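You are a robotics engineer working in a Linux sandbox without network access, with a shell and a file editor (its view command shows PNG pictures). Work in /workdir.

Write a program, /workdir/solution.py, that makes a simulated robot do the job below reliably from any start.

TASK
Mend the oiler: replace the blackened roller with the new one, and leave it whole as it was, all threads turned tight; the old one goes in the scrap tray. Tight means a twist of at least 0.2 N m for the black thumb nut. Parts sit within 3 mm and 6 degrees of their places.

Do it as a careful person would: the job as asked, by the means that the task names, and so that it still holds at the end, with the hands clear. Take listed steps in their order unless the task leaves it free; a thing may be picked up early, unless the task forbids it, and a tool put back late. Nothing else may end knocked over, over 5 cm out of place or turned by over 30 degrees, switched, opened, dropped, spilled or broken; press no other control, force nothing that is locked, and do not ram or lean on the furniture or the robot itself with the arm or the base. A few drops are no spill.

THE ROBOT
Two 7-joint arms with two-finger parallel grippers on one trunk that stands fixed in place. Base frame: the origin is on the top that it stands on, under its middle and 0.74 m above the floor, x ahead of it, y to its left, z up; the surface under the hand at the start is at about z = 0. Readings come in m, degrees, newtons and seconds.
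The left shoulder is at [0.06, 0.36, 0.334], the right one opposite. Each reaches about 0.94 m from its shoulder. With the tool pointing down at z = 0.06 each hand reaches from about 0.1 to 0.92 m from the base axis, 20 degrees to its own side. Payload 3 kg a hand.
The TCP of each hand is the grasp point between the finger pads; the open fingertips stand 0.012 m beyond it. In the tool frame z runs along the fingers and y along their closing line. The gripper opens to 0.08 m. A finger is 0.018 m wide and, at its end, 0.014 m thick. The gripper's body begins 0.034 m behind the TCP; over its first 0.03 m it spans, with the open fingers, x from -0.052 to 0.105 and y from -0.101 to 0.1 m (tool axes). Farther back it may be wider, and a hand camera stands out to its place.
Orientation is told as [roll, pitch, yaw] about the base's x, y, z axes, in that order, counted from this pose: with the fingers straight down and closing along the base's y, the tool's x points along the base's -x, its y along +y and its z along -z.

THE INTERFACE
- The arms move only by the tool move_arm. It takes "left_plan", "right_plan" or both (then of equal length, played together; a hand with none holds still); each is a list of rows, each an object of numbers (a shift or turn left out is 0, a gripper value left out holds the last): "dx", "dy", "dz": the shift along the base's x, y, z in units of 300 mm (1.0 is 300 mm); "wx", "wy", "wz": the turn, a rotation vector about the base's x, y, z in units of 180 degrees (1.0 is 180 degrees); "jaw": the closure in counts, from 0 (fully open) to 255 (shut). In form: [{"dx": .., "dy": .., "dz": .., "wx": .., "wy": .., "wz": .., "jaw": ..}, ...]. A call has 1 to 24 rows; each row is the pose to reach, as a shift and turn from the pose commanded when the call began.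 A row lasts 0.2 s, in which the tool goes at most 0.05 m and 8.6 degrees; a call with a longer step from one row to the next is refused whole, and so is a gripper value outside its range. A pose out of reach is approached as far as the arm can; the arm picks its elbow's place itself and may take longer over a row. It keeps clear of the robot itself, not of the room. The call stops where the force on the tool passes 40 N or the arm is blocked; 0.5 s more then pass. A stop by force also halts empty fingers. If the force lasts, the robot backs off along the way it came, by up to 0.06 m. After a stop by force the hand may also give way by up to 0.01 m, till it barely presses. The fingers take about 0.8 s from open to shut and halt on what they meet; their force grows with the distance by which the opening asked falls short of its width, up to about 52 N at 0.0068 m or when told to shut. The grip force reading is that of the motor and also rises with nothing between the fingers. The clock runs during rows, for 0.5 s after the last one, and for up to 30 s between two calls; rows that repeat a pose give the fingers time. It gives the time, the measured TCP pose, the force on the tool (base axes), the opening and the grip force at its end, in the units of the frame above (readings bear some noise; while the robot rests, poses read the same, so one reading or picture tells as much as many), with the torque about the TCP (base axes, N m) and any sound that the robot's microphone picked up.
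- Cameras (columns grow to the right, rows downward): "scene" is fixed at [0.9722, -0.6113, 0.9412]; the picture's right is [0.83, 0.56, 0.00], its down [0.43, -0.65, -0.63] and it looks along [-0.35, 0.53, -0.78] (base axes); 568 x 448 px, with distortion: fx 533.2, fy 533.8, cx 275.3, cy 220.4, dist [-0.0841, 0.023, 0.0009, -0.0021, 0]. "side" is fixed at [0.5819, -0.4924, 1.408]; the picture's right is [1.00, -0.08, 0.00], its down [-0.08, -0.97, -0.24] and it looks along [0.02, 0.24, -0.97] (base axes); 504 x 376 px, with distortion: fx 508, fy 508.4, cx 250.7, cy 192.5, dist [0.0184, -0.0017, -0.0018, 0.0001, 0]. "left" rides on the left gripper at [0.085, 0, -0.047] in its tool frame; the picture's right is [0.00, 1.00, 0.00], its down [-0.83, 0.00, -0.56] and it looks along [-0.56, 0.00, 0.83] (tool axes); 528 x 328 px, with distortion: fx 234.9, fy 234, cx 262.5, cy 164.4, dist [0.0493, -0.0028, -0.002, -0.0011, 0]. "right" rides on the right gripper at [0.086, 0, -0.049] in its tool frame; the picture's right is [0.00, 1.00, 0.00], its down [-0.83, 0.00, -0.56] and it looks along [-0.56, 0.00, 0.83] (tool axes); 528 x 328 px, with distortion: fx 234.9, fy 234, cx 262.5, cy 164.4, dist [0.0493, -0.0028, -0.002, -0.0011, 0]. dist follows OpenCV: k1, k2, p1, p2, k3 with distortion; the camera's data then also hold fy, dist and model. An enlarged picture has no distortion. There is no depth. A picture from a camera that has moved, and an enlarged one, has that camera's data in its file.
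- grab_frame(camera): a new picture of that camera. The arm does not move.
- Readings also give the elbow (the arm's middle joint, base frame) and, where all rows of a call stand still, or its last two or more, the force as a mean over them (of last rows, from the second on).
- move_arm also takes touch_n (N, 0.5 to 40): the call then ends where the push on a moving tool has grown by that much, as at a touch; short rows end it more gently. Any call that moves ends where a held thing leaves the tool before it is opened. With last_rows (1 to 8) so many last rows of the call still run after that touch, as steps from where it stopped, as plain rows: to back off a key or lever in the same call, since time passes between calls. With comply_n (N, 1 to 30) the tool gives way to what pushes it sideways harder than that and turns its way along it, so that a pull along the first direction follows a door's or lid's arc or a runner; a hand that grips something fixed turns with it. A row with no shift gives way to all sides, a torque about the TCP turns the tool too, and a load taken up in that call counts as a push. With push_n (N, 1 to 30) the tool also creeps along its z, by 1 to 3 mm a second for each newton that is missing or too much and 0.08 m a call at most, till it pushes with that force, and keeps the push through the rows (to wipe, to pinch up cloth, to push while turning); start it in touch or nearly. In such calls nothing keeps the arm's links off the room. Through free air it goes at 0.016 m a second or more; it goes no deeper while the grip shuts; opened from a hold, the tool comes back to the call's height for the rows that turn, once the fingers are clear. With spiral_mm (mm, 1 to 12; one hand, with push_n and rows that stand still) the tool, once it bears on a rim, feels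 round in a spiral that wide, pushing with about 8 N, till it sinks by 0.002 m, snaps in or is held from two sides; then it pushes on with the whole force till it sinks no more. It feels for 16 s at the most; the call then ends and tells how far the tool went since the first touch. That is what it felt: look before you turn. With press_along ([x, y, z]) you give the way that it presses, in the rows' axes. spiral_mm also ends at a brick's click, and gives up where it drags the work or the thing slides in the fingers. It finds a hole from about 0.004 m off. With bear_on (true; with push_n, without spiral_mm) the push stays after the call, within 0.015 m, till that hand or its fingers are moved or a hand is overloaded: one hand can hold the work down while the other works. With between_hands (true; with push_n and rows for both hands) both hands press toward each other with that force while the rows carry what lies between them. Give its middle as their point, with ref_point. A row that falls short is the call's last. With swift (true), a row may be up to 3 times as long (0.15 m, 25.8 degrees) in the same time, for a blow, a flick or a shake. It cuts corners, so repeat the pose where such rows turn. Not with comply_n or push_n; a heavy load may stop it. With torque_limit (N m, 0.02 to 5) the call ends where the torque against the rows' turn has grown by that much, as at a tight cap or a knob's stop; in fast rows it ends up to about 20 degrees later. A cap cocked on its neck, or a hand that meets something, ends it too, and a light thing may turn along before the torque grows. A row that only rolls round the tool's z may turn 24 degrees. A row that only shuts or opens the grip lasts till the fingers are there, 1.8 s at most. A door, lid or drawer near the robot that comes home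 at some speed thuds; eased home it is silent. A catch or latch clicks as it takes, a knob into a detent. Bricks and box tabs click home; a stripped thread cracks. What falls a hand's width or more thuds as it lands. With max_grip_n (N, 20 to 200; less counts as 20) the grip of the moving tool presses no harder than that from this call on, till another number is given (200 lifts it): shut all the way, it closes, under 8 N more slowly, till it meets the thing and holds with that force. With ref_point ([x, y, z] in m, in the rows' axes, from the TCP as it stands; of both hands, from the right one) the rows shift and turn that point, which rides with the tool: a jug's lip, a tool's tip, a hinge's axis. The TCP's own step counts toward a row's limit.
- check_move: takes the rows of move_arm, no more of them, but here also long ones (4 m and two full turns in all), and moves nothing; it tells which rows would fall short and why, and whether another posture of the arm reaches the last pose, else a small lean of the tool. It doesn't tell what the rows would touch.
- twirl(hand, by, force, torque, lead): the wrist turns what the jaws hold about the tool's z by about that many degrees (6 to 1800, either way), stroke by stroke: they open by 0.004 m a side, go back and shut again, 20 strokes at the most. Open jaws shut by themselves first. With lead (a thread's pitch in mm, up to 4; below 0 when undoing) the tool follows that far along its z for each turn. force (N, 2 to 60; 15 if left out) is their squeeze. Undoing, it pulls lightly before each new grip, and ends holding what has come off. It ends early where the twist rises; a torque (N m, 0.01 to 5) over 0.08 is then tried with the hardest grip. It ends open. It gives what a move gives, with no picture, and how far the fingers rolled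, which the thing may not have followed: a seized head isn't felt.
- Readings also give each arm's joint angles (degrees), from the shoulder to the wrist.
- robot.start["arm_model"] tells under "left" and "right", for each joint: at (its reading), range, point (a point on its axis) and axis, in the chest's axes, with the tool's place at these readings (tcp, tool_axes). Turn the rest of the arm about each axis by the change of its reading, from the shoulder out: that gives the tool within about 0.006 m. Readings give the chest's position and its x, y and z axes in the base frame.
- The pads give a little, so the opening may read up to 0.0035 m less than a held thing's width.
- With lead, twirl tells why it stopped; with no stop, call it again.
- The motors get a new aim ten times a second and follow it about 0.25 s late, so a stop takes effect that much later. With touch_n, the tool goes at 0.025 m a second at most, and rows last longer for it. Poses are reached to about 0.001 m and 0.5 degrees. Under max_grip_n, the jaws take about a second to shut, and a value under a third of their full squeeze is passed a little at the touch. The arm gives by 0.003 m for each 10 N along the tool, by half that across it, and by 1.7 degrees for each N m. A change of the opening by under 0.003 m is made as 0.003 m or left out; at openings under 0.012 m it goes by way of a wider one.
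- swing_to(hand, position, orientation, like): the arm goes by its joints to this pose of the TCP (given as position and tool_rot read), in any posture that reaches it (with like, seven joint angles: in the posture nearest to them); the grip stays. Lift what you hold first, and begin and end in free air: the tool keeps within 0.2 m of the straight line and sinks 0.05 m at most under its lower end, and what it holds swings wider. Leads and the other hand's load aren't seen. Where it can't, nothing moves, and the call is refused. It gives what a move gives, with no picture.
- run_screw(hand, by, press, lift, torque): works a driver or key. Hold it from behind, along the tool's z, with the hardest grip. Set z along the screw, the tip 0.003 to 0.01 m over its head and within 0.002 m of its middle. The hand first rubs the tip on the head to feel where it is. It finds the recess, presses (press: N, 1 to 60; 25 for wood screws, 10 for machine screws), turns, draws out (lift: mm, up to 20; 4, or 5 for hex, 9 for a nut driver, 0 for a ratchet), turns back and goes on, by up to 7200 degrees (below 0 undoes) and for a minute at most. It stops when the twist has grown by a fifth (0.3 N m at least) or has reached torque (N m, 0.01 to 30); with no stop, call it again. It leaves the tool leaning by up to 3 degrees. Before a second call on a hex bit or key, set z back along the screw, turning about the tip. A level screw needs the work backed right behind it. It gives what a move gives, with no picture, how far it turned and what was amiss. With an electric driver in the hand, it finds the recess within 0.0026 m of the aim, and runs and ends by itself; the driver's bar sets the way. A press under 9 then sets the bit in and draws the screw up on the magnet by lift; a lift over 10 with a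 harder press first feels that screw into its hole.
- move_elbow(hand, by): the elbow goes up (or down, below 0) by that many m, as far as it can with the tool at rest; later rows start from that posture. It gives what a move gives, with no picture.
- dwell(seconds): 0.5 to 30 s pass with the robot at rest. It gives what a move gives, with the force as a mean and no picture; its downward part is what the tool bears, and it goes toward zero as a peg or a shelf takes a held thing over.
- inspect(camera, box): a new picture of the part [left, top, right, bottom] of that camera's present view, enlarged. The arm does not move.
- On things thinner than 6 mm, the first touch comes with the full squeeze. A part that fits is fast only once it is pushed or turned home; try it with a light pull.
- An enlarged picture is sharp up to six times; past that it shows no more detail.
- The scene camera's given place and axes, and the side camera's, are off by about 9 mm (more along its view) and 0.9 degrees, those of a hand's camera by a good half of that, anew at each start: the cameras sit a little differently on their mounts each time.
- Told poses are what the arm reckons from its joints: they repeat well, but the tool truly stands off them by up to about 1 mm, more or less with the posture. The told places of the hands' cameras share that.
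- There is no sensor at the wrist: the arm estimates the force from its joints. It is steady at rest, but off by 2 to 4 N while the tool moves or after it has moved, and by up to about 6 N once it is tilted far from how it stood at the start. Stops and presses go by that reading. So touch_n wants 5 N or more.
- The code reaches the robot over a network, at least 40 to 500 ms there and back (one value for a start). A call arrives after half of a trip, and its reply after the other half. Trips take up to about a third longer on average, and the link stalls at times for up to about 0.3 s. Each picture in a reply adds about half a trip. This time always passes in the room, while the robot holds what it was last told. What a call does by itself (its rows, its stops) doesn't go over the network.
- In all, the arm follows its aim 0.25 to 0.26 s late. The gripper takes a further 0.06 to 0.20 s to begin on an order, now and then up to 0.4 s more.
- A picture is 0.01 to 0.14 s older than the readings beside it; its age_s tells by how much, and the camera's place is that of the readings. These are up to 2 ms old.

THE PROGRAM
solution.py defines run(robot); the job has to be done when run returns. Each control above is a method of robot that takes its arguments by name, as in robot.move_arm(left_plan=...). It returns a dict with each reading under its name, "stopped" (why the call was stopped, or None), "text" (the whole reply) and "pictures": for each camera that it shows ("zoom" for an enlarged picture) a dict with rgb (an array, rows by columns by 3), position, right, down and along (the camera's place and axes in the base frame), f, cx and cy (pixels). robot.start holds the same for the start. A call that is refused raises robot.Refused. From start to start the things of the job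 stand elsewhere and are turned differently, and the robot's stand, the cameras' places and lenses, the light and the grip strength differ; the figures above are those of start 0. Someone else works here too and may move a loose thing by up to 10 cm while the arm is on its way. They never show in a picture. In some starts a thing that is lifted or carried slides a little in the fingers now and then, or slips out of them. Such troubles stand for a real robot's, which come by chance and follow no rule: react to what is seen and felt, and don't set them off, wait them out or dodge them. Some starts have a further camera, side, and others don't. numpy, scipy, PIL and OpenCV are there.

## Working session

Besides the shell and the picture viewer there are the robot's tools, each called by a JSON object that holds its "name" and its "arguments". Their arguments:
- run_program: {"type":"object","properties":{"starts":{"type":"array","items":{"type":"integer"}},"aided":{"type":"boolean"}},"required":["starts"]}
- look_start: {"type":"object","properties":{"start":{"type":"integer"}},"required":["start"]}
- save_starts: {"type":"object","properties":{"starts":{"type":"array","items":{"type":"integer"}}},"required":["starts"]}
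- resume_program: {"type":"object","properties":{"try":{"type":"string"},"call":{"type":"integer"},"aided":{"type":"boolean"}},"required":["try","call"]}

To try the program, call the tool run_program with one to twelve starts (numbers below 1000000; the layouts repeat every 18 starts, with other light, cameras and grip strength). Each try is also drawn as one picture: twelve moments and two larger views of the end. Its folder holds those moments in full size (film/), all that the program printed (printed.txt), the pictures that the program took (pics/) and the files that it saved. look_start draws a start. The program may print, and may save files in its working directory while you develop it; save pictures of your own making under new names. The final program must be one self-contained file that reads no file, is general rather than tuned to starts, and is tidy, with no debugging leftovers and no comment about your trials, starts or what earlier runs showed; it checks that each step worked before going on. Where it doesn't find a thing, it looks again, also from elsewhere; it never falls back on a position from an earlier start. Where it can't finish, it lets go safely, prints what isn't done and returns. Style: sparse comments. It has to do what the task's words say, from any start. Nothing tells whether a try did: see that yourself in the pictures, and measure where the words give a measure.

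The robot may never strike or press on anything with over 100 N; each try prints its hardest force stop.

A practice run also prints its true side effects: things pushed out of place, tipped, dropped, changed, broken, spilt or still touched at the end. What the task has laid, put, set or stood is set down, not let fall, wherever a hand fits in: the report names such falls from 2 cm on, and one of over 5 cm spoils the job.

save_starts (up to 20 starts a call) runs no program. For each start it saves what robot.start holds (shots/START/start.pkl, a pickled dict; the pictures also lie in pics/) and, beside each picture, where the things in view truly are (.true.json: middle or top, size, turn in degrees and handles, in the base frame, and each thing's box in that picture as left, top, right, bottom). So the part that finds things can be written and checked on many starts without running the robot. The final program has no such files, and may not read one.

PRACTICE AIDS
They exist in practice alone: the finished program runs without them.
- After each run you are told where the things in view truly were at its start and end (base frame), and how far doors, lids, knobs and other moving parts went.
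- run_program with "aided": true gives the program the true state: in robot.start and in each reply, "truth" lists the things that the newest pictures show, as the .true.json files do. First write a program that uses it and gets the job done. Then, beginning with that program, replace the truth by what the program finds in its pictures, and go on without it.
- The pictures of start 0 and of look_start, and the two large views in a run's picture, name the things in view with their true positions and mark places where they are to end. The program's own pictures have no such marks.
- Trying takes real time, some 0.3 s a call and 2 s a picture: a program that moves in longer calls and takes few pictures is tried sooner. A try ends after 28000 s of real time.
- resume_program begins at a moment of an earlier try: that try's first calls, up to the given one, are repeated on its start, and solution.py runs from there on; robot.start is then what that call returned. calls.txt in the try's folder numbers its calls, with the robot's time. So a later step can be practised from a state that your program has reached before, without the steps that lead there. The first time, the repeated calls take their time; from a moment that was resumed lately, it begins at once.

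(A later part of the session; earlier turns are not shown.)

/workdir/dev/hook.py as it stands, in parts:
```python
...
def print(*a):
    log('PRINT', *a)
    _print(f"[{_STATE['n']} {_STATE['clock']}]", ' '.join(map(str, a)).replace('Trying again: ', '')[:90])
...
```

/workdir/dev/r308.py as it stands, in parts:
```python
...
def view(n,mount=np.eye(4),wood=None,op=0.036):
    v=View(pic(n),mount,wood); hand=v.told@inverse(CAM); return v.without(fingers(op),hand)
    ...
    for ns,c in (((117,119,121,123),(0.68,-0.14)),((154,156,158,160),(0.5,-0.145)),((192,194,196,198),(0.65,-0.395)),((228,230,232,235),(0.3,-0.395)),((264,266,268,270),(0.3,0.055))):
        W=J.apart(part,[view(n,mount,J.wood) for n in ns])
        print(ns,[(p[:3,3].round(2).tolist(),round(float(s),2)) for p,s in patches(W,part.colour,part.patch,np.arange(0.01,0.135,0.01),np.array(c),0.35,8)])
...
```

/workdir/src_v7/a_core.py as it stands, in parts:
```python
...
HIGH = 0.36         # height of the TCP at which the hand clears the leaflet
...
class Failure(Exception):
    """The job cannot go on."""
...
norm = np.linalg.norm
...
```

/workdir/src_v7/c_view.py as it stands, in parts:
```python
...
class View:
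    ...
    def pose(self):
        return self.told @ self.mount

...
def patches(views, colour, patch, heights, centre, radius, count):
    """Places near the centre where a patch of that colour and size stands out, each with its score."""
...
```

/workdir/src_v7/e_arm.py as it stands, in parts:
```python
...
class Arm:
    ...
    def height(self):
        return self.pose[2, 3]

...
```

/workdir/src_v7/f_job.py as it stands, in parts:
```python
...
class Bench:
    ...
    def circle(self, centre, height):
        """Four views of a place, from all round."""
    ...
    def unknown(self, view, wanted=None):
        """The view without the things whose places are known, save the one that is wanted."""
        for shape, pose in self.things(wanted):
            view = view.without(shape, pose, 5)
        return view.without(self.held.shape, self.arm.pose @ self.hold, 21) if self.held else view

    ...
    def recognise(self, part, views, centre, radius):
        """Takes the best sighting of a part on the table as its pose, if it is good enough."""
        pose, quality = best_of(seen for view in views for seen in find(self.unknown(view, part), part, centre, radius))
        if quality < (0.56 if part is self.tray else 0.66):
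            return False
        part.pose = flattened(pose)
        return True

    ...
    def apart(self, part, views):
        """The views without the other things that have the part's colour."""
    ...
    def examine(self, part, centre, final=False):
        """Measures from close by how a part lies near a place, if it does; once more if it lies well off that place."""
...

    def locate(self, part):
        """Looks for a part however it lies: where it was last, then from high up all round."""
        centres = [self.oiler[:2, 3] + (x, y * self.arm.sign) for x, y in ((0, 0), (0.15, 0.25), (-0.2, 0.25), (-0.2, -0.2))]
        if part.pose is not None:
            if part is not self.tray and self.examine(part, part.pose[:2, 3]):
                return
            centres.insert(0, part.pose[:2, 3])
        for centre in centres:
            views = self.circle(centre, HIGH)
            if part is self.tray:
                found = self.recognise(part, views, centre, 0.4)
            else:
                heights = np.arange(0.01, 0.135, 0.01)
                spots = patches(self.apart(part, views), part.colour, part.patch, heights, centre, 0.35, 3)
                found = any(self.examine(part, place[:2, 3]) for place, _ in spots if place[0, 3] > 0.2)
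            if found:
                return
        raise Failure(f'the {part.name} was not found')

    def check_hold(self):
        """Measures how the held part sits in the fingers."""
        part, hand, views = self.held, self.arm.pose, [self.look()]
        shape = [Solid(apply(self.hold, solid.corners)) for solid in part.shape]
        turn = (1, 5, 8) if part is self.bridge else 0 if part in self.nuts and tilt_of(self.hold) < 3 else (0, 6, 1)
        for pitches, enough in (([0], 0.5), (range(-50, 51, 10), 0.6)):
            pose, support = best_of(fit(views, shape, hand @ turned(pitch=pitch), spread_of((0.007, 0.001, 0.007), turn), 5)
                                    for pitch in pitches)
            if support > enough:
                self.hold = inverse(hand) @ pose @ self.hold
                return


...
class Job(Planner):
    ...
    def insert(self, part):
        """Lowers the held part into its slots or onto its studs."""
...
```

```bash
cd /workdir && cat src/d_table.py src/b_parts.py && sed -n 255,335p src/f_job.py
```

```text
class Table:
    """A map of how high the things on the table may stand; what has not been seen counts as cluttered."""
    CELL, CLUTTER, TALL = 0.0025, 0.033, 0.3

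    def __init__(self, centre):
        steps = np.arange(-0.55, 0.55, self.CELL)
        self.points = lattice(centre[0] + steps, centre[1] + steps, [0]).reshape(len(steps), -1, 3)
        self.height = np.full(self.points.shape[:2], self.CLUTTER)

    def blobs(self, mask, area):
        _, labels, stats, _ = cv2.connectedComponentsWithStats(mask.astype(np.uint8))
        return mask & (stats[:, cv2.CC_STAT_AREA] * self.CELL ** 2 > area)[labels]

    def update(self, view, overview=False):
        """Enters what a view shows; only an overview tells what is tall, that is, large and white."""
        pixels = view.project(self.points)
        eye = view.pose[:3, 3]
        seen = view.shows(pixels) & (norm(self.points[..., :2] - eye[:2], axis=2) < 1.5 * eye[2])
        seen = (cv2.erode(seen.astype(np.uint8), np.ones((3, 3))) > 0) & (overview | (self.height < self.TALL))
        tint = cv2.GaussianBlur(view.sample(view.tint, pixels), (0, 0), 0.8)
        edged = np.hypot(*np.gradient(tint[..., 2])) > 0.12
        cluttered = self.blobs(seen & (edged | ((tint < WOOD[0]) | (tint > WOOD[1])).any(2)), 1.5e-4)
        self.height[seen & ~cluttered] = 0
        self.height[cluttered] = np.maximum(self.height[cluttered], self.CLUTTER)
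        if overview:
            white = (cluttered & (tint[..., 2] > 0.38) & (tint[..., 0] < 0.02)).astype(np.uint8)
            tall = self.blobs(cv2.morphologyEx(white, cv2.MORPH_CLOSE, np.ones((5, 5))) > 0, 0.015)
            for outline in cv2.findContours(tall.astype(np.uint8), cv2.RETR_EXTERNAL, cv2.CHAIN_APPROX_SIMPLE)[0]:
                cv2.fillConvexPoly(self.height, cv2.convexHull(outline), self.TALL)

    def distance_to_tall(self, places):
        tall = self.points[::2, ::2][self.height[::2, ::2] == self.TALL]
        return KDTree(np.vstack([tall, (9, 9, 0)])[:, :2]).query(np.asarray(places)[:, :2])[0]

    def tops(self):
        _, labels = cv2.connectedComponents((self.height == 0).astype(np.uint8))
        bare = labels == 1 + np.bincount(labels.ravel(), minlength=2)[1:].argmax()
        return np.dstack([self.points[..., :2], np.maximum(self.height, self.CLUTTER)])[::2, ::2][~bare[::2, ::2]]


def blue_places(pictures):
    """The places on the table that look bluest in these pictures."""
    points = lattice(np.arange(0.2, 0.9, 0.005), np.arange(-0.5, 0.5, 0.005), [0.02]).reshape(140, -1, 3)
    blue = 0
    for view in map(View, pictures):
        pixels = view.project(points)
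        blue = blue + cv2.GaussianBlur(view.sample(view.coloured(BLUE), pixels) * view.shows(pixels), (0, 0), 8)
    while blue.max() > 0.03:
        place = points[np.unravel_index(blue.argmax(), blue.shape)]
        yield place[:2]
        blue[norm(points - place, axis=2) < 0.2] = 0


# ---------------------------------------------------------------- the things of the job

@dataclass(eq=False)
class Part:
    """A loose thing; its origin is the middle of its underside, with x along its length."""
    name: str
    colour: tuple           # least and most log(R/G), log(B/G) and log(G), counted from the table's
    shape: list
    patch: tuple            # half length and half width of the coloured area seen from above
    middle: float           # height of that area
    width: float = 0.0      # between the fingers
    grasp: float = 0.0      # height of the TCP over the origin
    falls: tuple = ()       # the rolls, pitches and yaws with which it may lie after a fall
    rests: tuple = ()       # the rolls and pitches at which it can stand, each with the tilt from which it settles
    proof: float = 0.58     # the share of its edges that has to be seen where it lies after a fall
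    pose: np.ndarray = None
    seat: np.ndarray = None
    lost: bool = False      # the pose is only a guess

    @property
    def long(self):
        return self.patch[0] > self.patch[1]

    @property
    def opening(self):
        return self.width + 0.012

    @property
    def seated(self):
        return self.pose is self.seat and not self.lost

    @property
    def on_table(self):
        return self.pose is not None and self.pose[2, 3] == 0 and self.pose[2, 2] > 0.9999 and not self.lost

    def place(self, pose):
        """Takes a measured pose, made exact where the part is in its seat or stands on the table."""
        if self.shape is ROLLER:
            spin = np.degrees(np.arctan2(pose[2, 1], pose[2, 2]))
            pose = pose @ frame((0, 0, 0.015)) @ turned(roll=-spin) @ frame((0, 0, -0.015))
        if self.pose is not None and pose[:3, 0] @ self.pose[:3, 0] < 0:
            pose = pose @ frame(yaw=180)
        middle, error = apply(pose, (0, 0, self.middle)), inverse(self.seat) @ pose
        if tilt_of(pose) < 12 and abs(pose[2, 3]) < 0.003:
            pose = frame(middle[:2], yaw_of(pose))
        elif tilt_of(pose) < (12 if self.shape is NUT else 4):
            if norm(error[:3, 3]) < 0.004 and (self.shape is NUT or abs(error[1, 0]) < 0.07):
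                pose = self.seat
            elif self.shape is NUT:
                pose = frame(middle - (0, 0, self.middle))
        self.pose, self.lost = pose, False


SHEEN = ((-0.08, -0.16, -1.3), (0.08, 0.15, 0.8))
WOOD = ((-0.055, -0.12, -1.3), (0.055, 0.09, 0.6))
WHITE = ((-0.24, 0.06, 0.0), (-0.02, 0.36, 2.0))
YELLOW = ((0.0, -2.0, -1.3), (0.45, -0.35, 2.0))
BRASS = ((0.0, -2.0, -1.8), (0.6, -0.25, 2.0))
RED = ((0.4, -0.5, -2.2), (1.6, 0.6, 1.0))
BLUE = ((-1.3, 0.48, -2.0), (-0.3, 1.5, 1.0))
STEEL = ((-0.3, 0.1, -0.9), (-0.04, 0.45, 2.0))
BLACK = ((-0.36, 0.14, -3.0), (-0.06, 0.6, 0.1))
SOOT = ((-0.2, -0.05, -3.0), (0.12, 0.4, -0.4))

STUDS = np.array([[-0.057, -0.018], [0.057, 0.018]])
STUD_TOP, POST_TOP, BASE_TOP, TRAY_FLOOR = 0.118, 0.092, 0.0095, 0.004
PEAKS = [(0, 0, 0.138), (*STUDS[0], STUD_TOP), (*STUDS[1], STUD_TOP)]
THREAD, LEAD, LOOSE = 0.006, 0.00075, 0.033     # a nut's whole travel, its travel in a stroke, an opening clear of it
BASE = [box(0.1, 0.036, (0, BASE_TOP))]
PLATE = lattice(np.arange(-0.096, 0.097, 0.008), np.arange(-0.032, 0.033, 0.008), [BASE_TOP])
POSTS = [box((x, x + 0.013), (y, y + 0.0225), (BASE_TOP, POST_TOP))
         for x in (-0.0635, 0.0505) for y in (-0.028, 0.0055)]
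FRAME = BASE + POSTS + [rod(0.003, (POST_TOP, STUD_TOP), centre=stud) for stud in STUDS]
ROLLER = [rod(radius, ends, 0.001, (0, 0.015), axis=0)
          for radius, ends in ((0.015, (-0.048, 0.048)), (0.005, (0.0475, 0.072)), (0.005, (-0.072, -0.0475)))]
WICK = [box(0.0478, 0.0118, (0.005, 0.0148)), box(0.046, 0.01, (0, 0.005)),
        box((0.0478, 0.0658), 0.005, (0.005, 0.0148)), box((-0.0658, -0.0478), 0.005, (0.005, 0.0148))]
TRAY = [box(0.055, 0.018, (TRAY_FLOOR, TRAY_FLOOR + 0.0002)), box(0.099, 0.0535, (0.0288, 0.029))]


def bridge_shape(z=0.0):
    return [box(0.07, 0.028, (z, z + 0.008)), rod(0.012, (z + 0.013, z + 0.042), 0.001),
            rod(0.014, (z + 0.042, z + 0.046), 0.001)]


def nut_shape(z=0.0, centre=(0, 0)):
    return [rod(0.012, (z + 0.004, z + 0.014), centre=centre)]


BRIDGE = bridge_shape() + [rod(0.0034, (0.0078, 0.008), centre=stud) for stud in STUDS]
NUT = nut_shape() + [rod(0.007, (0, 0.004)), rod(0.0033, (0, 0.0002)), rod(0.0033, (0.0138, 0.014))]
WHOLE = BASE + POSTS + bridge_shape(POST_TOP) + nut_shape(0.1, STUDS[0]) + nut_shape(0.1, STUDS[1])


def roller(name, colour):
    return Part(name, colour, ROLLER, (0.048, 0.015), 0.018, 0.03, 0.018, ([0], range(-40, 41, 10), [0]), [(0, 0, 15)])


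def wick_bar():
    return Part('wick bar', RED, WICK, (0.056, 0.011), 0.009, 0.024, 0.014,
                (range(0, 360, 45), range(-45, 46, 15), [0]),
                [(0, 0, 15), (90, 0, 0), (-90, 0, 0), (0, 90, 0), (0, -90, 0)], 0.52)


def bridge():
    return Part('bridge', BRASS, BRIDGE, (0.014, 0.014), 0.03, 0.028, 0.032,
                (range(-120, 121, 20), range(-30, 31, 15), range(0, 180, 12)), [(0, 0, 50)], 0.45)


def thumb_nut(which):
    return Part(f'{which} thumb nut', BLACK, NUT, (0.0115, 0.0115), 0.009, 0.024, 0.0145,
                ([0], range(0, 181, 45), range(0, 360, 60)), [(0, 0, 30), (0, 90, 20), (0, -90, 20)], 0.62)


def fingers(opening):
    """The fingers in the hand's frame: origin at the TCP, z up, and x the way that its camera looks."""
    profile = ((0.002, -0.013), (0.016, -0.013), (0.031, 0.025), (0.031, 0.04), (0.002, 0.04))
    return [Solid([(x, side * (opening / 2 + y), z) for x in (-0.0105, 0.0105) for y, z in profile])
            for side in (-1, 1)]
            here = self.margin(hand, part.opening, tops)
            there = self.best_goal(part, inverse(grasp), *goals)[1] if goals and here > -0.01 else 0.006 * (not goals)
            merit = 10 * min(here, 0.003) + np.clip(here, 0, 0.006) + 0.018 * (there > 0.002) + np.clip(there, -0.02, 0.006)
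            merit -= cost + self.snag_cost(hand) + abs(self.arm.twist(hand) - self.arm.twist(self.arm.pose)) / 2e5
            if merit > best_merit:
                best, best_merit = grasp, merit
        if best is None:
            raise Mishap(f'the {part.name} cannot be gripped as it lies')
        return best

    def regrips(self, part, laid):
        """The hand's best poses for taking a part again once it is laid like this, fit for its goal if any are."""
        ways = [grasp for grasp, _ in grasps(laid)]
        if laid.on_table and part not in self.nuts:
            goals = self.goals(part)
            ways = [*islice((way for way in ways if self.best_goal(part, inverse(way), *goals)[1] > 0.002), 2)] or ways
        return tipping(laid) or [laid.pose @ way for way in ways[:2]]

    def free_spot(self, part):
        """The hand's pose for laying the held part on bare table, with room for it and for taking it again."""
        arm, laid = self.arm, replace(part)
        down = laying(part, self.hold)[0]
        laid.place(down @ self.hold)
        again = self.regrips(part, laid) or [down]
        tops = self.obstacles(self.oiler[:2, 3], 0.8)
        anything = KDTree(tops[:, :2])
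        low, high = corners(part.shape).min(0), corners(part.shape).max(0)
        feet = np.vstack([apply(self.hold, lattice(*map(np.linspace, low, high, (9, 4, 2)))),
                          [(0, side * (part.opening / 2 + 0.014), 0) for side in (-1, 1)]])
        places = self.oiler[:3, 3] + lattice(*[np.arange(-0.42, 0.43, 0.015)] * 2, [0])
        places = places[(places[:, 0] > 0.28) & (norm(places[:, :2] - arm.neighbour, axis=1) > 0.31)]
        upright = laid.on_table and tilt_of(down) < 15
        awkward = np.maximum(np.abs(norm(places[:, :2] - arm.shoulder[:2], axis=1) - 0.54) - (0.13 if upright else 0.04), 0)
        cost = (0.06 * norm(places - self.oiler[:3, 3], axis=1) + 0.5 * awkward
                + 0.4 * np.maximum(0.2 - self.table.distance_to_tall(places), 0))
        options = []
        for turn in range(-135, 181, 45):
            hand = frame(yaw=yaw_of(arm.pose) + turn) @ down
            room = anything.query((places[:, None] + apply(hand, feet))[..., :2])[0].min(1)
            merit = np.minimum(room, 0.045 if laid.on_table else 0.09) + 2 * np.minimum(room, 0.03) - cost
            for k in np.flatnonzero(room > 0.008):
                pose = frame(places[k]) @ hand
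                strain = abs(turn) / 30000 + max(abs(arm.twist(pose)) - 115, 0) / 500 + self.snag_cost(pose)
                options.append((strain - merit[k], pose))
        options.sort(key=lambda option: option[0])

        def roomy(pose, enough, spare):
            if self.margin(pose, 0, tops[:0]) < enough:
                return False
            near = tops[anything.query_ball_point(pose[:2, 3], 0.2)]
            high = near[:, 2] > 0.05
            return clearance(pose, part.opening, near[high]) > enough and clearance(pose, part.opening, near[~high]) > spare

        for demands, regrips in (((0.02, 0.004), again), ((0.005, 0.001), again), ((0.005, 0.001), [down])):
            for _, hand in options:
                if roomy(hand, *demands) and any(roomy(hand @ inverse(down) @ pose, *demands) for pose in regrips):
                    return hand
        raise Failure(f'there is no room for the {part.name}')

    def firm_obstacles(self, part):
        """What surely stands in the way round a part: the known things and whatever is tall."""
        tops = self.table.tops()
        tops = np.vstack([tops[tops[:, 2] == Table.TALL], self.surfaces(part)])
        return tops[norm(tops[:, :2] - part.pose[:2, 3], axis=1) < 0.3]

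    def cramped(self, part, hand):
        """Whether something is in the way of this grasp, or it has been tried in vain."""
        return clearance(hand, part.opening, self.firm_obstacles(part)) < -0.001 or self.snag_cost(hand) > 0.015

    def shifts(self, part, tops):
        """The shifts over the table that would leave more room for gripping a part, best first."""
        own, anything = wires(part.shape, part.pose), KDTree(tops[:, :2])
        hands = [part.pose @ grasp for grasp, _ in grasps(part)[::3]]
        yaws = [*(yaw_of(self.oiler) + np.arange(0, 360, 45)), *(yaw_of(part.pose) + np.arange(0, 360, 90))]
        shifts = [np.zeros(3)] + [frame(yaw=yaw)[:3, 0] * length for yaw in yaws for length in (0.05, 0.075, 0.1)]
        contacts = np.array([(anything.query((own + shift)[:, :2])[0] < 0.003).sum() for shift in shifts])
        room = [max(self.margin(frame(shift) @ hand, part.opening, tops) for hand in hands) for shift in shifts]
        merit = np.minimum(room, 0.02) - 0.02 * norm(shifts, axis=1)
        return [shifts[k] for k in np.argsort(-merit) if merit[k] > merit[0] + 0.003 and contacts[k] <= contacts[0]]

    def plan_shove(self, part):
```

```bash
cd /workdir && cat src/a_core.py src/e_arm.py; cat dev/hook.py dev/rs.py dev/cases.py dev/st.py build.sh
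```

```text
"""Mends the strip oiler: takes it apart, swaps the lower roller and builds it up again."""
from contextlib import suppress
from copy import copy
from dataclasses import dataclass, replace
from itertools import islice

import cv2
import numpy as np
from scipy.optimize import differential_evolution
from scipy.spatial import ConvexHull, KDTree
from scipy.spatial.transform import Rotation

CARRY = 0.165       # height of the TCP at which a held part clears the whole oiler
HIGH = 0.36         # height of the TCP at which the hand clears the leaflet
STEEPEST = 47       # degrees by which the hand may lean
TIGHT = 0.2         # the twist, in N m, that a thumb nut has to take


class Mishap(Exception):
    """A step did not work, but may be tried again."""


class Failure(Exception):
    """The job cannot go on."""


# ---------------------------------------------------------------- geometry

def frame(place=(0, 0, 0), yaw=0.0):
    pose = np.eye(4)
    pose[:3, :3] = Rotation.from_euler('z', yaw, degrees=True).as_matrix()
    pose[:len(place), 3] = place
    return pose


def motion(step):
    """Pose from a shift (m) and a rotation vector (rad)."""
    pose = frame(step[:3])
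    pose[:3, :3] = Rotation.from_rotvec(step[3:]).as_matrix()
    return pose


def turned(roll=0.0, pitch=0.0, yaw=0.0):
    return frame(yaw=yaw) @ motion((0, 0, 0, 0, np.radians(pitch), 0)) @ motion((0, 0, 0, np.radians(roll), 0, 0))


def flattened(pose):
    return frame(pose[:2, 3], yaw_of(pose))


def lifted(pose, by):
    return frame((0, 0, by)) @ pose


def backed(pose, by):
    return pose @ frame((0, 0, by))


def at_height(pose, height):
    return lifted(pose, height - pose[2, 3])


def apply(pose, points):
    return np.asarray(points, float) @ pose[:3, :3].T + pose[:3, 3]


def yaw_of(pose):
    return np.degrees(np.arctan2(pose[1, 0], pose[0, 0]))


def tilt_of(pose):
    return np.degrees(np.arccos(np.clip(pose[2, 2], -1, 1)))


def wrap(angle, period=360):
    return (angle + period / 2) % period - period / 2


def lattice(*axes):
    return np.stack(np.meshgrid(*axes, indexing='ij'), -1).reshape(-1, len(axes))


inverse = np.linalg.inv
norm = np.linalg.norm


class Solid:
    """The convex hull of some corners, with sample points along its edges."""

    def __init__(self, corners):
        hull = ConvexHull(corners)
        self.corners = hull.points
        self.planes = np.unique(hull.equations.round(7), axis=0)
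        samples = []
        for i, k in np.ndindex(hull.neighbors.shape):
            sides = hull.equations[[i, hull.neighbors[i, k]]]
            bend = sides[0, :3] @ sides[1, :3]
            if i < hull.neighbors[i, k] and bend < 0.9999:
                a, b = hull.points[np.delete(hull.simplices[i], k)]
                count = int(np.ceil(norm(b - a) / 0.002))
                samples += [(*(a + (b - a) * (n + 0.5) / count), *(b - a) / norm(b - a), *sides.ravel(), bend)
                            for n in range(count)]
        samples = np.array(samples)
        self.samples, self.sides, self.sharp = samples[:, :6], samples[:, 6:14].reshape(-1, 2, 4), samples[:, 14] < 0.5

    def edges(self, eye):
        facing = self.sides @ np.r_[eye, 1] > 0
        return self.samples[facing.any(1) & (self.sharp | ~facing.all(1))]

    def hides(self, points, eye):
        rate = (eye - points) @ self.planes[:, :3].T + 1e-12
        cross = -(points @ self.planes[:, :3].T + self.planes[:, 3] + 0.0002) / rate
        return np.where(rate < 0, cross, 0).max(1).clip(0) < np.where(rate > 0, cross, 1).min(1)


def box(x, y, z):
    """A box between two values along each axis; a single value is a half width."""
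    return Solid(lattice(*[(-span, span) if np.isscalar(span) else span for span in (x, y, z)]))


def rod(radius, ends, chamfer=0.0, centre=(0, 0), axis=2):
    angles = np.linspace(0, 2 * np.pi, 36 if radius > 0.008 else 20, endpoint=False)
    circle = np.c_[np.cos(angles), np.sin(angles)]
    rings = {(ends[0], radius - chamfer), (ends[0] + chamfer, radius),
             (ends[1] - chamfer, radius), (ends[1], radius - chamfer)}
    return Solid(np.vstack([np.insert(centre + r * circle, axis, level, 1) for level, r in sorted(rings)]))


def corners(shape, pose=np.eye(4)):
    return apply(pose, np.vstack([solid.corners for solid in shape]))


def wires(shape, pose):
    return apply(pose, np.vstack([solid.samples[::3, :3] for solid in shape]))


def overlap(points, things):
    """How deep the points lie in the table or in any of the things, each a shape and a pose."""
    depths = [-(apply(inverse(pose), points) @ solid.planes[:, :3].T + solid.planes[:, 3]).max(1).min()
              for shape, pose in things for solid in shape]
    return max(-points[:, 2].min(), *depths)


def contour(shape, eye, stride):
    """The points of a shape's edges that are seen from the eye, and their directions."""
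    edges = np.vstack([solid.edges(eye) for solid in shape])[::stride]
    for solid in shape:
        edges = edges[~solid.hides(edges[:, :3], eye)]
    return np.hsplit(edges if len(edges) else shape[0].samples[:1], 2)


# ---------------------------------------------------------------- the arm

def hand_blocks(opening):
    """The hand as blocks that reach from x0 to x1, from y0 to y1 on either side, and upward from z0."""
    pad = opening / 2
    return ((-0.01, 0.01, pad, pad + 0.015, -0.012), (-0.01, 0.01, pad, pad + 0.022, 0.003),
            (-0.011, 0.011, pad, pad + 0.028, 0.016), (-0.021, 0.021, -1, 0.102, 0.034),
            (-0.031, 0.031, -1, 0.102, 0.045), (0.03, 0.053, -1, 0.017, 0.045),
            (-0.111, -0.075, -1, 0.013, 0.042), (-0.085, -0.03, -1, 0.006, 0.068), (-0.08, 0.08, -1, 0.08, 0.11))


def clearance(hand, opening, tops):
    """How far the hand at this pose stays from things of which the tops are given."""
    x, y, z = apply(inverse(hand), tops).T
    y = np.abs(y)
    return min(np.max([x0 - x, x - x1, y0 - y, y - y1, z0 - z], 0).min(initial=1)
               for x0, x1, y0, y1, z0 in hand_blocks(opening))


def underside(hand):
    """The height of the lowest point of the hand at this pose."""
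    along, across, up, height = hand[2]
    return height + min(min(x0 * along, x1 * along) - y1 * abs(across) + z0 * up
                        for x0, x1, _, y1, z0 in hand_blocks(0.036))


class Arm:
    def __init__(self, robot, side):
        self.robot, self.side, self.reading = robot, side, robot.start
        self.sign = 1 if side == 'left' else -1
        self.shoulder = np.array([0.06, 0.36 * self.sign, 0.334])
        self.neighbour = self.shoulder[:2] * (1, -1)
        self.load = None        # the width of what the fingers should be holding

    @property
    def pose(self):
        pose = frame(self.reading[self.side + '_position'])
        pose[:3, :3] = Rotation.from_euler('xyz', self.reading[self.side + '_tool_rot'], degrees=True).as_matrix()
        return pose

    @property
    def height(self):
        return self.pose[2, 3]

    @property
    def opening(self):
        return self.reading[self.side + '_opening']

    @property
    def force(self):
        return norm(self.reading[self.side + '_ft_force'])

    @property
    def torque(self):
        return self.reading[self.side + '_ft_torque'][2]

    @property
    def slipped(self):
        return self.load is not None and self.opening < self.load - 0.006

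    def bearing(self, place):
        return np.degrees(np.arctan2(place[1] - self.shoulder[1], place[0] - self.shoulder[0]))

    def twist(self, hand):
        """How far the last joint stands from the middle of its range, counter-clockwise from above."""
        return wrap(yaw_of(hand) - self.bearing(hand[:2, 3]) + 45 * self.sign)

    def twisted(self, place, twist):
        return frame(place, self.bearing(place) - 45 * self.sign + twist)

    def wrist(self, hand):
        up = hand[:3, 2]
        flange = hand[:3, 3] + 0.21 * up
        outward = flange - self.shoulder - ((flange - self.shoulder) @ up) * up
        return flange - 0.088 * outward / norm(outward)

    def slack(self, hand):
        """By how much the pose lies within the arm's reach."""
        up, wrist = hand[:3, 2], self.wrist(hand) - self.shoulder
        span = norm(wrist)
        forearm = np.arccos(min((span ** 2 + 0.0475) / (0.786 * span), 1)) - np.arcsin(wrist[2] / span)
        bend = np.degrees(np.arctan2(up[2], -up[:2] @ wrist[:2] / norm(wrist[:2])) - forearm) - 12
        folded = 0.205 + 0.002 * tilt_of(hand)
        apart = norm(apply(hand, [(0, 0, 0), (0, 0, 0.21)])[:, :2] - self.neighbour, axis=1).min() - 0.24
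        return min(0.712 - span, span - folded, apart, (150 - abs(self.twist(hand))) / 1000, (bend + 30) / 1000)

    def play(self, rows, **options):
        try:
            self.reading = self.robot.move_arm(**{self.side + '_plan': rows}, **options)
        except self.robot.Refused as refusal:
            raise Mishap(refusal) from None
        if self.slipped:
            raise Mishap('the part slipped out of the fingers')
        if self.reading['stopped'] and not options:
            raise Mishap(self.reading['stopped'])

    @staticmethod
    def row(shift=(0, 0, 0), turn=(0, 0, 0)):
        return dict(zip(('dx', 'dy', 'dz', 'wx', 'wy', 'wz'), np.r_[np.divide(shift, 0.3), np.divide(turn, 180)].tolist()))

    @staticmethod
    def jaw(opening):
        return {'jaw': int(np.clip(round(255 * (1 - opening / 0.08)), 0, 255))}

    def path(self, goal, pace=0.035):
        """Poses along an arc round the shoulder, turning the way that the last joint allows."""
        start = self.pose
        ends = np.array([(self.bearing(p[:2, 3]), norm(p[:2, 3] - self.shoulder[:2]), p[2, 3]) for p in (start, goal)])
        sweep, outward, rise = ends[1] - ends[0]
        turn = self.twist(goal) - self.twist(start) + sweep
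        lean = Rotation.from_matrix((inverse(frame(yaw=turn) @ start) @ goal)[:3, :3]).as_rotvec()
        length = norm([np.radians(sweep) * ends[:, 1].max(), outward, rise])
        count = int(max(length / pace, (abs(turn) + np.degrees(norm(lean))) / 8.3)) + 1
        path = []
        for share in np.linspace(0, 1, count + 1):
            bearing, radius, height = ends[0] + share * (ends[1] - ends[0])
            pose = frame(yaw=share * turn) @ start @ motion(np.r_[0, 0, 0, share * lean])
            pose[:3, 3] = apply(frame(self.shoulder[:2], bearing), (radius, 0, height))
            path.append(pose)
        return path

    def go(self, goal, pace=0.035):
        path = self.path(goal, pace)
        for first in range(0, len(path) - 1, 20):
            origin, *poses = path[first:first + 21]
            rows = [self.row(p[:3, 3] - origin[:3, 3],
                             Rotation.from_matrix(p[:3, :3] @ origin[:3, :3].T).as_rotvec(degrees=True)) for p in poses]
            self.play(rows + rows[-1:])

    def near(self, goal, within):
        return norm(self.pose[:3, 3] - goal[:3, 3]) < within

    def settle(self, goal):
        """Corrects the hand's pose; tells whether it came near the goal."""
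        for slack in (1, 1.5, 2):
            error = inverse(self.pose) @ goal
            if norm(error[:2, 3]) < 0.0003 * slack and abs(yaw_of(error)) < 0.2 * slack and tilt_of(error) < 0.4 * slack:
                if abs(error[2, 3]) < 0.001:
                    break
            self.go(goal)
        return self.near(goal, 0.004)

    def rise(self, height=CARRY):
        if self.height < height - 0.005:
            self.go(at_height(self.pose, height), 0.02)

    def lower(self, height, beyond=0.0, up=(0, 0, 1)):
        """Goes down along a line, slowly at last; tells whether the hand got to that height before it met something."""
        way = -np.divide(up, up[2])
        for _ in range(4):
            before = self.height
            drop = before - height + beyond
            depths = np.r_[np.arange(0.005, drop - 0.006, 0.005), drop - np.array([0.006, 0.004, 0.002, 0.001, 0, 0])]
            self.play([self.row(way * depth) for depth in depths[depths > 0][:24]] or [self.row()], touch_n=7)
            if self.height < height + 0.004 - beyond or self.height > before - 0.002 or self.force > 9:
                break
        return self.height < height + 0.004

    def feel_in(self):
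        """Feels for the hole with what bears on its rim."""
        self.play([self.row()] * 3, push_n=8, spiral_mm=3)

    def grip(self, opening):
        self.play([self.jaw(opening)])

    def spin(self, opening, angle, rise=0.0, step=23.0):
        """Sets the fingers, then rolls the hand."""
        count = int(abs(angle) / step) + 1
        rows = [self.row((0, 0, rise * k / count), (0, 0, angle * k / count)) for k in range(1, count + 1)]
        self.play([self.jaw(opening)] + rows)

    def resistance(self, opening):
        """The torques that the hand meets in short clockwise turns, lowest first."""
        self.grip(opening)
        torques = []
        for _ in range(10):
            self.play([self.row(turn=(0, 0, -3.5)), self.row(turn=(0, 0, -7))])
            torques.append(self.torque)
        return np.sort(torques)


# ======== development hook
import pickle as _pk, traceback as _tb, sys as _sys, warnings as _w; _w.simplefilter("ignore", UserWarning)
_print = print
_REC = []
_STATE = dict(n=0, clock=0, truth={}, last=None)
def log(*a):
    with open('log.txt', 'a') as f: _print(*a, file=f)
def print(*a):
    log('PRINT', *a)
    _print(f"[{_STATE['n']} {_STATE['clock']}]", ' '.join(map(str, a)).replace('Trying again: ', '')[:90])
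def _fmt(P): return np.r_[P[:3,3]*1000, Rotation.from_matrix(P[:3,:3]).as_euler('xyz',degrees=True)].round(1).tolist()
def _where():
    return '>'.join(f.name for f in _tb.extract_stack()[:-2] if f.name[0] != '_' and (hasattr(Job, f.name) or hasattr(Arm, f.name))).replace('persist>','').replace('>play','')
class _Proxy:
    def __init__(s, robot): s.r = robot; s.start = robot.start; s.Refused = robot.Refused
    def __getattr__(s, name):
        def call(**kw):
            r = getattr(s.r, name)(**kw); _STATE['n'] += 1; _STATE['clock'] = r.get('clock') or _STATE['clock']
            h = kw.get('camera') or ('left' if 'left_plan' in kw else 'right' if 'right_plan' in kw else _STATE['last']); _STATE['last'] = h
            extra = [l[:150] for l in r['text'].split('\n') if any(w in l.lower() for w in ('sound', 'heard', 'short', 'microph', 'spiral', 'felt'))]
            if name == 'grab_frame': log(_STATE['n'], 'LOOK', _where())
            else: log(_STATE['n'], r.get('clock'), _where(), r.get(h+'_position'), r.get(h+'_tool_rot'), 'F', r.get(h+'_ft_force'), 'Tz', r.get(h+'_ft_torque',[0]*3)[2], 'op', r.get(h+'_opening'), r.get(h+'_finger_force'), 'J', [round(x) for x in r.get(h+'_joint angles',[])], ('STOP ' + r['stopped'][:160]) if r['stopped'] else '', *extra)
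            if name == 'grab_frame':
                pic = dict(r['pictures'][h]); pic['png'] = cv2.imencode('.png', np.ascontiguousarray(pic.pop('rgb')))[1]
                J = _STATE['job']
                _REC.append(dict(n=_STATE['n'], tag=_where(), pic=pic, truth=r.get('truth'), hand=h, read={k: v for k, v in J.arm.reading.items() if k.startswith(h)}, mount=J.mount, wood=J.wood, oiler=J.oiler, held=J.held and J.held.name, hold=J.hold, poses={p.name: p.pose for p in J.parts}))
                for t in r.get('truth') or []:
                    if 'centre' in t and 'nut' not in t['name']:
                        old = _STATE['truth'].get(t['name']); _STATE['truth'][t['name']] = t
                        if old and norm(np.subtract(old['centre'], t['centre'])) > 0.004 and any(w in t['name'] for w in ('tray', 'rest', 'leaflet')): log('   MOVED', t['name'], old['centre'], t['centre'])
                _STATE['now'] = r.get('truth') or []
            return r
        return call
def _err(part, pose):
    key = {'yellow roller': 'yellow upper', 'wick bar': 'wick'}.get(part.name, 'nut' if 'nut' in part.name else part.name)
    ts = [t for t in _STATE.get('now', []) if key in t['name'] and 'centre' in t]
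    if not ts or pose is None: return ()
    t = min(ts, key=lambda t: norm(np.subtract(t['centre'][:2], pose[:2,3])))
    c = apply(pose, (0, 0, t['size'][2]/2))
    return 'err', ((c - t['centre']) @ pose[:3,:3] * 1000).round(1).tolist(), round(float(wrap(yaw_of(pose)-t['yaw'], 180)), 1), 'true', t['centre'], t['tilt']
_fit = fit
def fit(views, shape, guess, spread, tries=3):
    p, q = _fit(views, shape, guess, spread, tries)
    if _sys._getframe(1).f_code.co_name not in ('find', '<listcomp>', '<genexpr>', 'identify'):
        part = _sys._getframe(1).f_locals.get('part')
        log('   FIT', _sys._getframe(1).f_code.co_name, part and part.name, round(q, 2), 'delta', _fmt(inverse(guess) @ p), *(isinstance(part, Part) and _err(part, p) or ()))
    return p, q
_find = find
def find(view, part, *a):
    out = list(_find(view, part, *a))
    log('   FIND', part.name, [(_fmt(p)[:3], round(float(q), 2)) for p, q in out], *(out and _err(part, max(out, key=lambda x: x[1])[0]) or ()))
    return out
_identify = identify
def identify(views, part, *a):
    p, q = _identify(views, part, *a); log('   IDENT', part.name, round(q, 2), _fmt(p), 'tilt', round(tilt_of(p)), *_err(part, p)); return p, q
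_calibrate = calibrate
def calibrate(*a):
    o = _calibrate(*a); log('   CAL', _fmt(o[0]), _fmt(o[1]), round(o[2], 2)); return o
def _wrap(cls, name, after):
    old = getattr(cls, name)
    def _new(s, *a):
        before = getattr(s, 'hold', None); out = old(s, *a); after(s, out, before, *a); return out
    setattr(cls, name, _new)
_wrap(Bench, 'check_hold', lambda s, o, b: log('   HOLD', s.held.name, 'SAME' if b is s.hold else _fmt(s.hold @ inverse(b)), *_err(s.held, s.arm.pose @ s.hold)))
_wrap(Planner, 'plan_grasp', lambda s, o, b, part, *a: log('   GRASP', part.name, _fmt(o), 'hand', _fmt(part.pose @ o)))
_wrap(Arm, 'resistance', lambda s, o, b, op: log('   TWIST', op, o.mean().round(2), o[-3:].mean().round(2)))
_wrap(Bench, '__init__', lambda s, *a: _STATE.update(job=s))
_run = run
def run(robot):
    try: _run(_Proxy(robot))
    except Exception: _print(_tb.format_exc()[-500:]); log(_tb.format_exc())
    finally:
        _pk.dump(_REC, open('rec.pkl', 'wb')); _print('end', _STATE['n'], _STATE['clock'])
def _dump(s, name):
    d = {k: v for k, v in s.__dict__.items() if k in ('oiler', 'wood', 'mount', 'snags', 'hold')}
    _pk.dump(dict(d=d, side=s.arm.side, load=s.arm.load, held=s.held and s.held.name, height=s.table.height.astype(np.float16), parts={p.name: (p.pose, p.seat, p.lost) for p in s.parts}), open(name, 'wb'))
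_persist = Job.persist
def _persist2(s, step, part):
    k = [(f.__name__, p) for _, f, p in s.steps()].index((step.__name__, part))
    if k < _STATE.get('skip', 0): return
    log('STEP', k, part.name, step.__name__, 'call', _STATE['n']); _dump(s, f'state{k}.pkl'); _STATE['step'] = k
    try: return _persist(s, step, part)
    except Exception as e:
        _dump(s, 'stateF.pkl'); isinstance(e, Failure) or (_print(_tb.format_exc()[-500:]), log(_tb.format_exc())); raise
Job.persist = _persist2
_locate = Bench.locate
def _locate2(s, part):
    log('LOCATE', part.name, 'call', _STATE['n']); _dump(s, f"stateL{_STATE['n']}.pkl"); return _locate(s, part)
Bench.locate = _locate2
def _load(s, path):
    S = _pk.load(open(path, 'rb')); s.__dict__.update(S['d']); s.arm = s.arms[S['side']]; s.arm.load = S['load']; s.table = Table(s.oiler[:2, 3])
    h = S['height'].astype(float); s.table.height = np.where(h > 0.2, Table.TALL, np.where(h > 0, Table.CLUTTER, 0))
    for p in s.parts:
        p.pose, p.seat, p.lost = S['parts'][p.name]
        if p.name == S['held']: s.held = p
def _resume(path, step):
    _STATE['skip'] = step; Job.prepare = lambda s: _load(s, path)
_wrap(Planner, 'plan_shove', lambda s, o, b, part, *a: log('   SHOVE', part.name, o and (_fmt(o[0]), o[1].round(3).tolist())))
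_wrap(Planner, 'plan_tipping', lambda s, o, b, part: o is None or log('   TIP', _fmt(o)))
Job.tighten = lambda s, nut: True
_run2 = run
def run(robot):
    import os
    key = round(float(robot.start['clock']))
    for path, step, clock, last in _CASES:
        if abs(clock - key) < 4:
            _resume(path, step); _steps = Job.steps; Job.steps = lambda s: _steps(s)[:last + 1]
            return _run2(robot)
    _print('no case', key)
_CASES = [('/workdir/runs/029_start120/stateL271.pkl', 8, 573, 9)]
import sys,time; sys.path.insert(0,'/workdir/dev')
from vis import *
def loadrec(run):
    R=pickle.load(open(run+'/rec.pkl','rb'))
    for r in R: r['pic']['rgb']=cv2.imdecode(r['pic']['png'],1)
    return R
def state(run,name,read=None):
    S=pickle.load(open(f'{run}/{name}.pkl','rb')); s=Job(type('F',(),dict(start=dict(read or {}))))
    s.__dict__.update(S['d']); s.arm = s.arms[S['side']]; s.arm.load = S['load']; s.table = Table(s.oiler[:2, 3])
    h = S['height'].astype(float); s.table.height = np.where(h > 0.2, Table.TALL, np.where(h > 0, Table.CLUTTER, 0))
    for p in s.parts:
        p.pose, p.seat, p.lost = S['parts'][p.name]
        if p.name == S['held']: s.held = p
    return s
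def mapim(J):
    h=J.table.height; im=np.dstack([np.where(h>0.2,255,np.where(h>0,110,30))]*3).astype(np.uint8).copy()
    for shape,pose in J.things():
        for so in shape:
            q=((apply(pose,so.samples[:,:3])[:,:2]-J.table.points[0,0,:2])/Table.CELL).astype(int).clip(0,len(h)-1); im[q[:,0],q[:,1]]=(255,0,0)
    return im[::-1,::-1].copy()
#!/bin/bash
cd /workdir; cat src/[a-z]_*.py > solution.py; for f in "$@"; do cat dev/$f.py >> solution.py; done; python -m py_compile solution.py && wc -l solution.py
```

```bash
cd /workdir && python - <<'EOF'
import re
p='src/f_job.py'; s=open(p).read()
old=s[s.index("    def locate(self, part):"):s.index("    def check_hold(self):")]
new='''    def suspects(self, part, views, centre):
        """Places where a part's colour is seen, first those where the table used to be bare."""
        lying = patches([self.unknown(view, part) for view in views], part.colour, part.patch, [part.middle], centre, 0.35, 20)
        anywhere = patches(self.apart(part, views), part.colour, part.patch, np.arange(0.01, 0.135, 0.01), centre, 0.35, 12)
        fresh = [place for place, _ in lying if self.table.bare(place[:2, 3])]
        return [place[:2, 3] for place in fresh[:2] + [place for place, _ in anywhere] if place[0, 3] > 0.2]

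    def locate(self, part):
        """Looks for a part however it lies: where it was last, then from high up all round."""
        centres = [self.oiler[:2, 3] + (x, y * self.arm.sign) for x, y in ((0, 0), (0.15, 0.25), (-0.2, 0.25), (-0.2, -0.2))]
        examined = []
        if part.pose is not None:
            if part is not self.tray and self.examine(part, part.pose[:2, 3]):
                return
            centres.insert(0, part.pose[:2, 3])
        for centre in centres:
            views = self.circle(centre, HIGH)
            if part is self.tray:
                if self.recognise(part, views, centre, 0.4):
                    return
                continue
            places = (place for place in self.suspects(part, views, centre)
                      if all(norm(place - other) > 0.04 for other in examined))
            for place in islice(places, 4):
                if self.examine(part, place):
                    return
                examined.append(place)
        raise Failure(f'the {part.name} was not found')

'''
s=s.replace(old,new); open(p,'w').write(s)
p='src/d_table.py'; s=open(p).read()
s=s.replace('''    def distance_to_tall(self, places):''','''    def bare(self, place):
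        return not self.height[norm(self.points[..., :2] - place, axis=2) < 0.01].any()

    def distance_to_tall(self, places):''')
open(p,'w').write(s)
p='dev/r308.py'; s=open(p).read()
s=s[:s.index("        W=J.apart(part")]+'''        W=[view(n,mount,J.wood) for n in ns]; t=time.time()
        print(ns,[p.round(2).tolist() for p in J.suspects(part,W,np.array(c))],round(time.time()-t,1))
        print('   ',[(p[:2,3].round(2).tolist(),round(float(q),2),J.table.bare(p[:2,3])) for p,q in patches([J.unknown(v,part) for v in W],part.colour,part.patch,[part.middle],np.array(c),0.35,20)])
'''
open(p,'w').write(s)
EOF
./build.sh && cat dev/vis.py | head -20 && python dev/r308.py
```

```text
1490 solution.py
import sys; sys.path.insert(0,'/workdir/dev')
from data import *
import glob as _g
for _f in sorted(_g.glob('/workdir/src/[a-z]_*.py')): exec(compile(open(_f).read(),_f,'exec'))
def hand_of(read,h):
    P=frame(read[h+'_position']); P[:3,:3]=Rotation.from_euler('xyz',read[h+'_tool_rot'],degrees=True).as_matrix(); return P
def mkview(r,mount=np.eye(4),wood=None):
    v=View(r['pic'],mount,wood); h=r['hand']; v.hand=hand_of(r['read'],h); return v.without(fingers(r['read'][h+'_opening']),v.hand)
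def draw(v,items,S=2,crop=None):
    im=cv2.resize(v.rgb*(0.6+0.4*v.usable[...,None]),None,fx=S,fy=S,interpolation=cv2.INTER_CUBIC).clip(0,255).astype(np.uint8); allp=[]
    for shape,pose in items:
        p,_=contour(shape,apply(inverse(pose),v.pose[:3,3]),1); q=((v.project(apply(pose,p))+0.5)*S-0.5).round().astype(int); allp.append(q)
        for u,w in q:
            if 0<=u<im.shape[1] and 0<=w<im.shape[0]: im[w,u]=(0,255,0); im[w,max(u-1,0)]=(0,255,0)
    if crop:
        c=np.vstack(allp); c=(c.min(0).clip(0)+np.minimum(c.max(0),im.shape[1::-1]))//2; x=int(np.clip(c[0]-crop[0]//2,0,max(0,im.shape[1]-crop[0]))); y=int(np.clip(c[1]-crop[1]//2,0,max(0,im.shape[0]-crop[1])))
        im=im[y:y+crop[1],x:x+crop[0]]
    return im
def true_of(R,name):
    return next(t for r in R for t in r['truth'] if t['name']==name and 'centre' in t)
[500.12, -145.28, 0.0, 0.0, 0.0, -0.06] [0.86, 2.24, 8.35, -0.34, 0.38, -0.19] 0.749036746423659
(117, 119, 121, 123) [[0.84, -0.2], [0.5, -0.28], [0.59, -0.17], [0.59, -0.12], [0.83, -0.2], [0.35, -0.18], [0.37, -0.18], [0.82, -0.19], [0.61, -0.16], [0.53, 0.16], [0.35, 0.02], [0.39, -0.18], [0.8, -0.4], [0.56, -0.45]] 0.7
    [([0.84, -0.2], 0.41, True), ([0.5, -0.28], 0.27, True), ([0.59, -0.17], 0.26, False), ([0.56, -0.46], 0.26, False), ([0.68, -0.07], 0.25, False), ([0.59, -0.12], 0.24, False), ([0.76, -0.45], 0.24, False), ([0.67, -0.31], 0.23, False), ([0.52, 0.18], 0.23, False), ([0.34, 0.02], 0.22, False), ([0.54, -0.45], 0.21, False), ([0.58, -0.45], 0.2, False), ([0.82, -0.45], 0.2, False), ([0.87, -0.07], 0.19, False), ([0.78, -0.45], 0.19, False), ([0.52, -0.45], 0.19, False), ([0.34, -0.04], 0.19, False), ([0.36, -0.46], 0.19, False), ([0.8, -0.45], 0.18, False), ([0.47, -0.45], 0.18, False)]
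(154, 156, 158, 160) [[0.5, -0.28], [0.83, -0.2], [0.33, -0.18], [0.33, 0.03], [0.29, -0.19], [0.49, -0.13], [0.31, -0.19], [0.34, 0.02], [0.35, -0.18], [0.27, -0.19], [0.34, -0.02], [0.35, -0.04], [0.59, -0.17], [0.22, -0.19]] 0.7
    [([0.33, -0.18], 0.51, False), ([0.33, 0.03], 0.46, False), ([0.29, -0.19], 0.42, False), ([0.31, -0.19], 0.38, False), ([0.27, -0.19], 0.38, False), ([0.34, -0.02], 0.37, False), ([0.34, -0.04], 0.34, False), ([0.22, -0.19], 0.32, False), ([0.34, -0.07], 0.31, False), ([0.25, -0.19], 0.31, False), ([0.17, -0.18], 0.31, False), ([0.5, -0.28], 0.31, True), ([0.34, -0.09], 0.3, False), ([0.41, -0.46], 0.29, False), ([0.34, -0.0], 0.29, False), ([0.2, -0.19], 0.28, False), ([0.33, -0.16], 0.27, False), ([0.39, -0.46], 0.26, False), ([0.34, -0.06], 0.26, False), ([0.83, -0.2], 0.25, True)]
(192, 194, 196, 198) [[0.83, -0.2], [0.97, -0.46], [0.59, -0.17], [0.59, -0.12], [0.96, -0.46], [0.32, -0.17], [0.83, -0.2], [0.5, -0.46], [0.57, -0.17], [0.34, -0.18], [0.56, -0.15], [0.94, -0.46], [0.52, -0.13]] 0.7
    [([0.97, -0.46], 0.38, False), ([0.32, -0.17], 0.3, False), ([0.83, -0.2], 0.29, True), ([0.5, -0.46], 0.29, False), ([0.56, -0.46], 0.27, False), ([0.93, -0.46], 0.27, False), ([0.99, -0.46], 0.26, False), ([0.48, -0.46], 0.26, False), ([0.96, -0.46], 0.26, False), ([0.67, -0.31], 0.25, False), ([0.32, -0.46], 0.24, False), ([0.52, -0.46], 0.23, False), ([0.47, -0.46], 0.23, False), ([0.44, -0.46], 0.22, False), ([0.42, -0.46], 0.22, False), ([0.55, -0.34], 0.22, False), ([0.54, -0.46], 0.21, False), ([0.36, -0.46], 0.21, False), ([0.41, -0.46], 0.21, False), ([0.33, -0.46], 0.2, False)]
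(228, 230, 232, 235) [[0.5, -0.28], [0.47, -0.16], [0.41, -0.12], [0.47, -0.13], [0.36, -0.46], [0.41, -0.18], [0.45, -0.16], [0.47, -0.11], [0.59, -0.17], [0.33, -0.18], [0.41, -0.14], [0.47, -0.17]] 0.7
    [([0.36, -0.46], 0.36, False), ([0.33, -0.17], 0.32, False), ([0.14, -0.18], 0.31, False), ([0.2, -0.19], 0.3, False), ([0.3, -0.46], 0.29, False), ([0.5, -0.28], 0.28, True), ([0.32, -0.47], 0.27, False), ([0.33, -0.11], 0.27, False), ([0.22, -0.19], 0.27, False), ([0.24, -0.46], 0.27, False), ([0.33, -0.06], 0.26, False), ([0.47, -0.47], 0.26, False), ([0.16, -0.19], 0.26, False), ([0.19, -0.19], 0.25, False), ([0.4, -0.46], 0.25, False), ([0.33, -0.13], 0.24, False), ([0.33, -0.09], 0.24, False), ([0.25, -0.19], 0.24, False), ([0.46, -0.47], 0.23, False), ([0.29, -0.19], 0.23, False)]
(264, 266, 268, 270) [[0.33, 0.03], [0.33, -0.02], [0.34, 0.01], [0.34, -0.04], [0.21, -0.19], [0.23, -0.19], [0.2, -0.17]] 0.7
    [([0.33, 0.03], 0.7, False), ([0.33, -0.02], 0.57, False), ([0.34, 0.01], 0.55, False), ([0.14, -0.19], 0.55, False), ([0.34, -0.01], 0.51, False), ([0.19, -0.19], 0.5, False), ([0.17, -0.19], 0.5, False), ([0.34, -0.04], 0.5, False), ([0.21, -0.19], 0.49, False), ([0.23, -0.19], 0.48, False), ([0.25, -0.19], 0.41, False), ([0.34, -0.06], 0.34, False), ([0.41, 0.16], 0.31, False), ([0.26, -0.19], 0.31, False), ([0.34, -0.1], 0.3, False), ([0.27, -0.04], 0.29, False), ([0.13, -0.19], 0.29, False), ([0.39, 0.22], 0.28, False), ([0.39, 0.26], 0.28, False), ([0.28, -0.18], 0.28, False)]
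```

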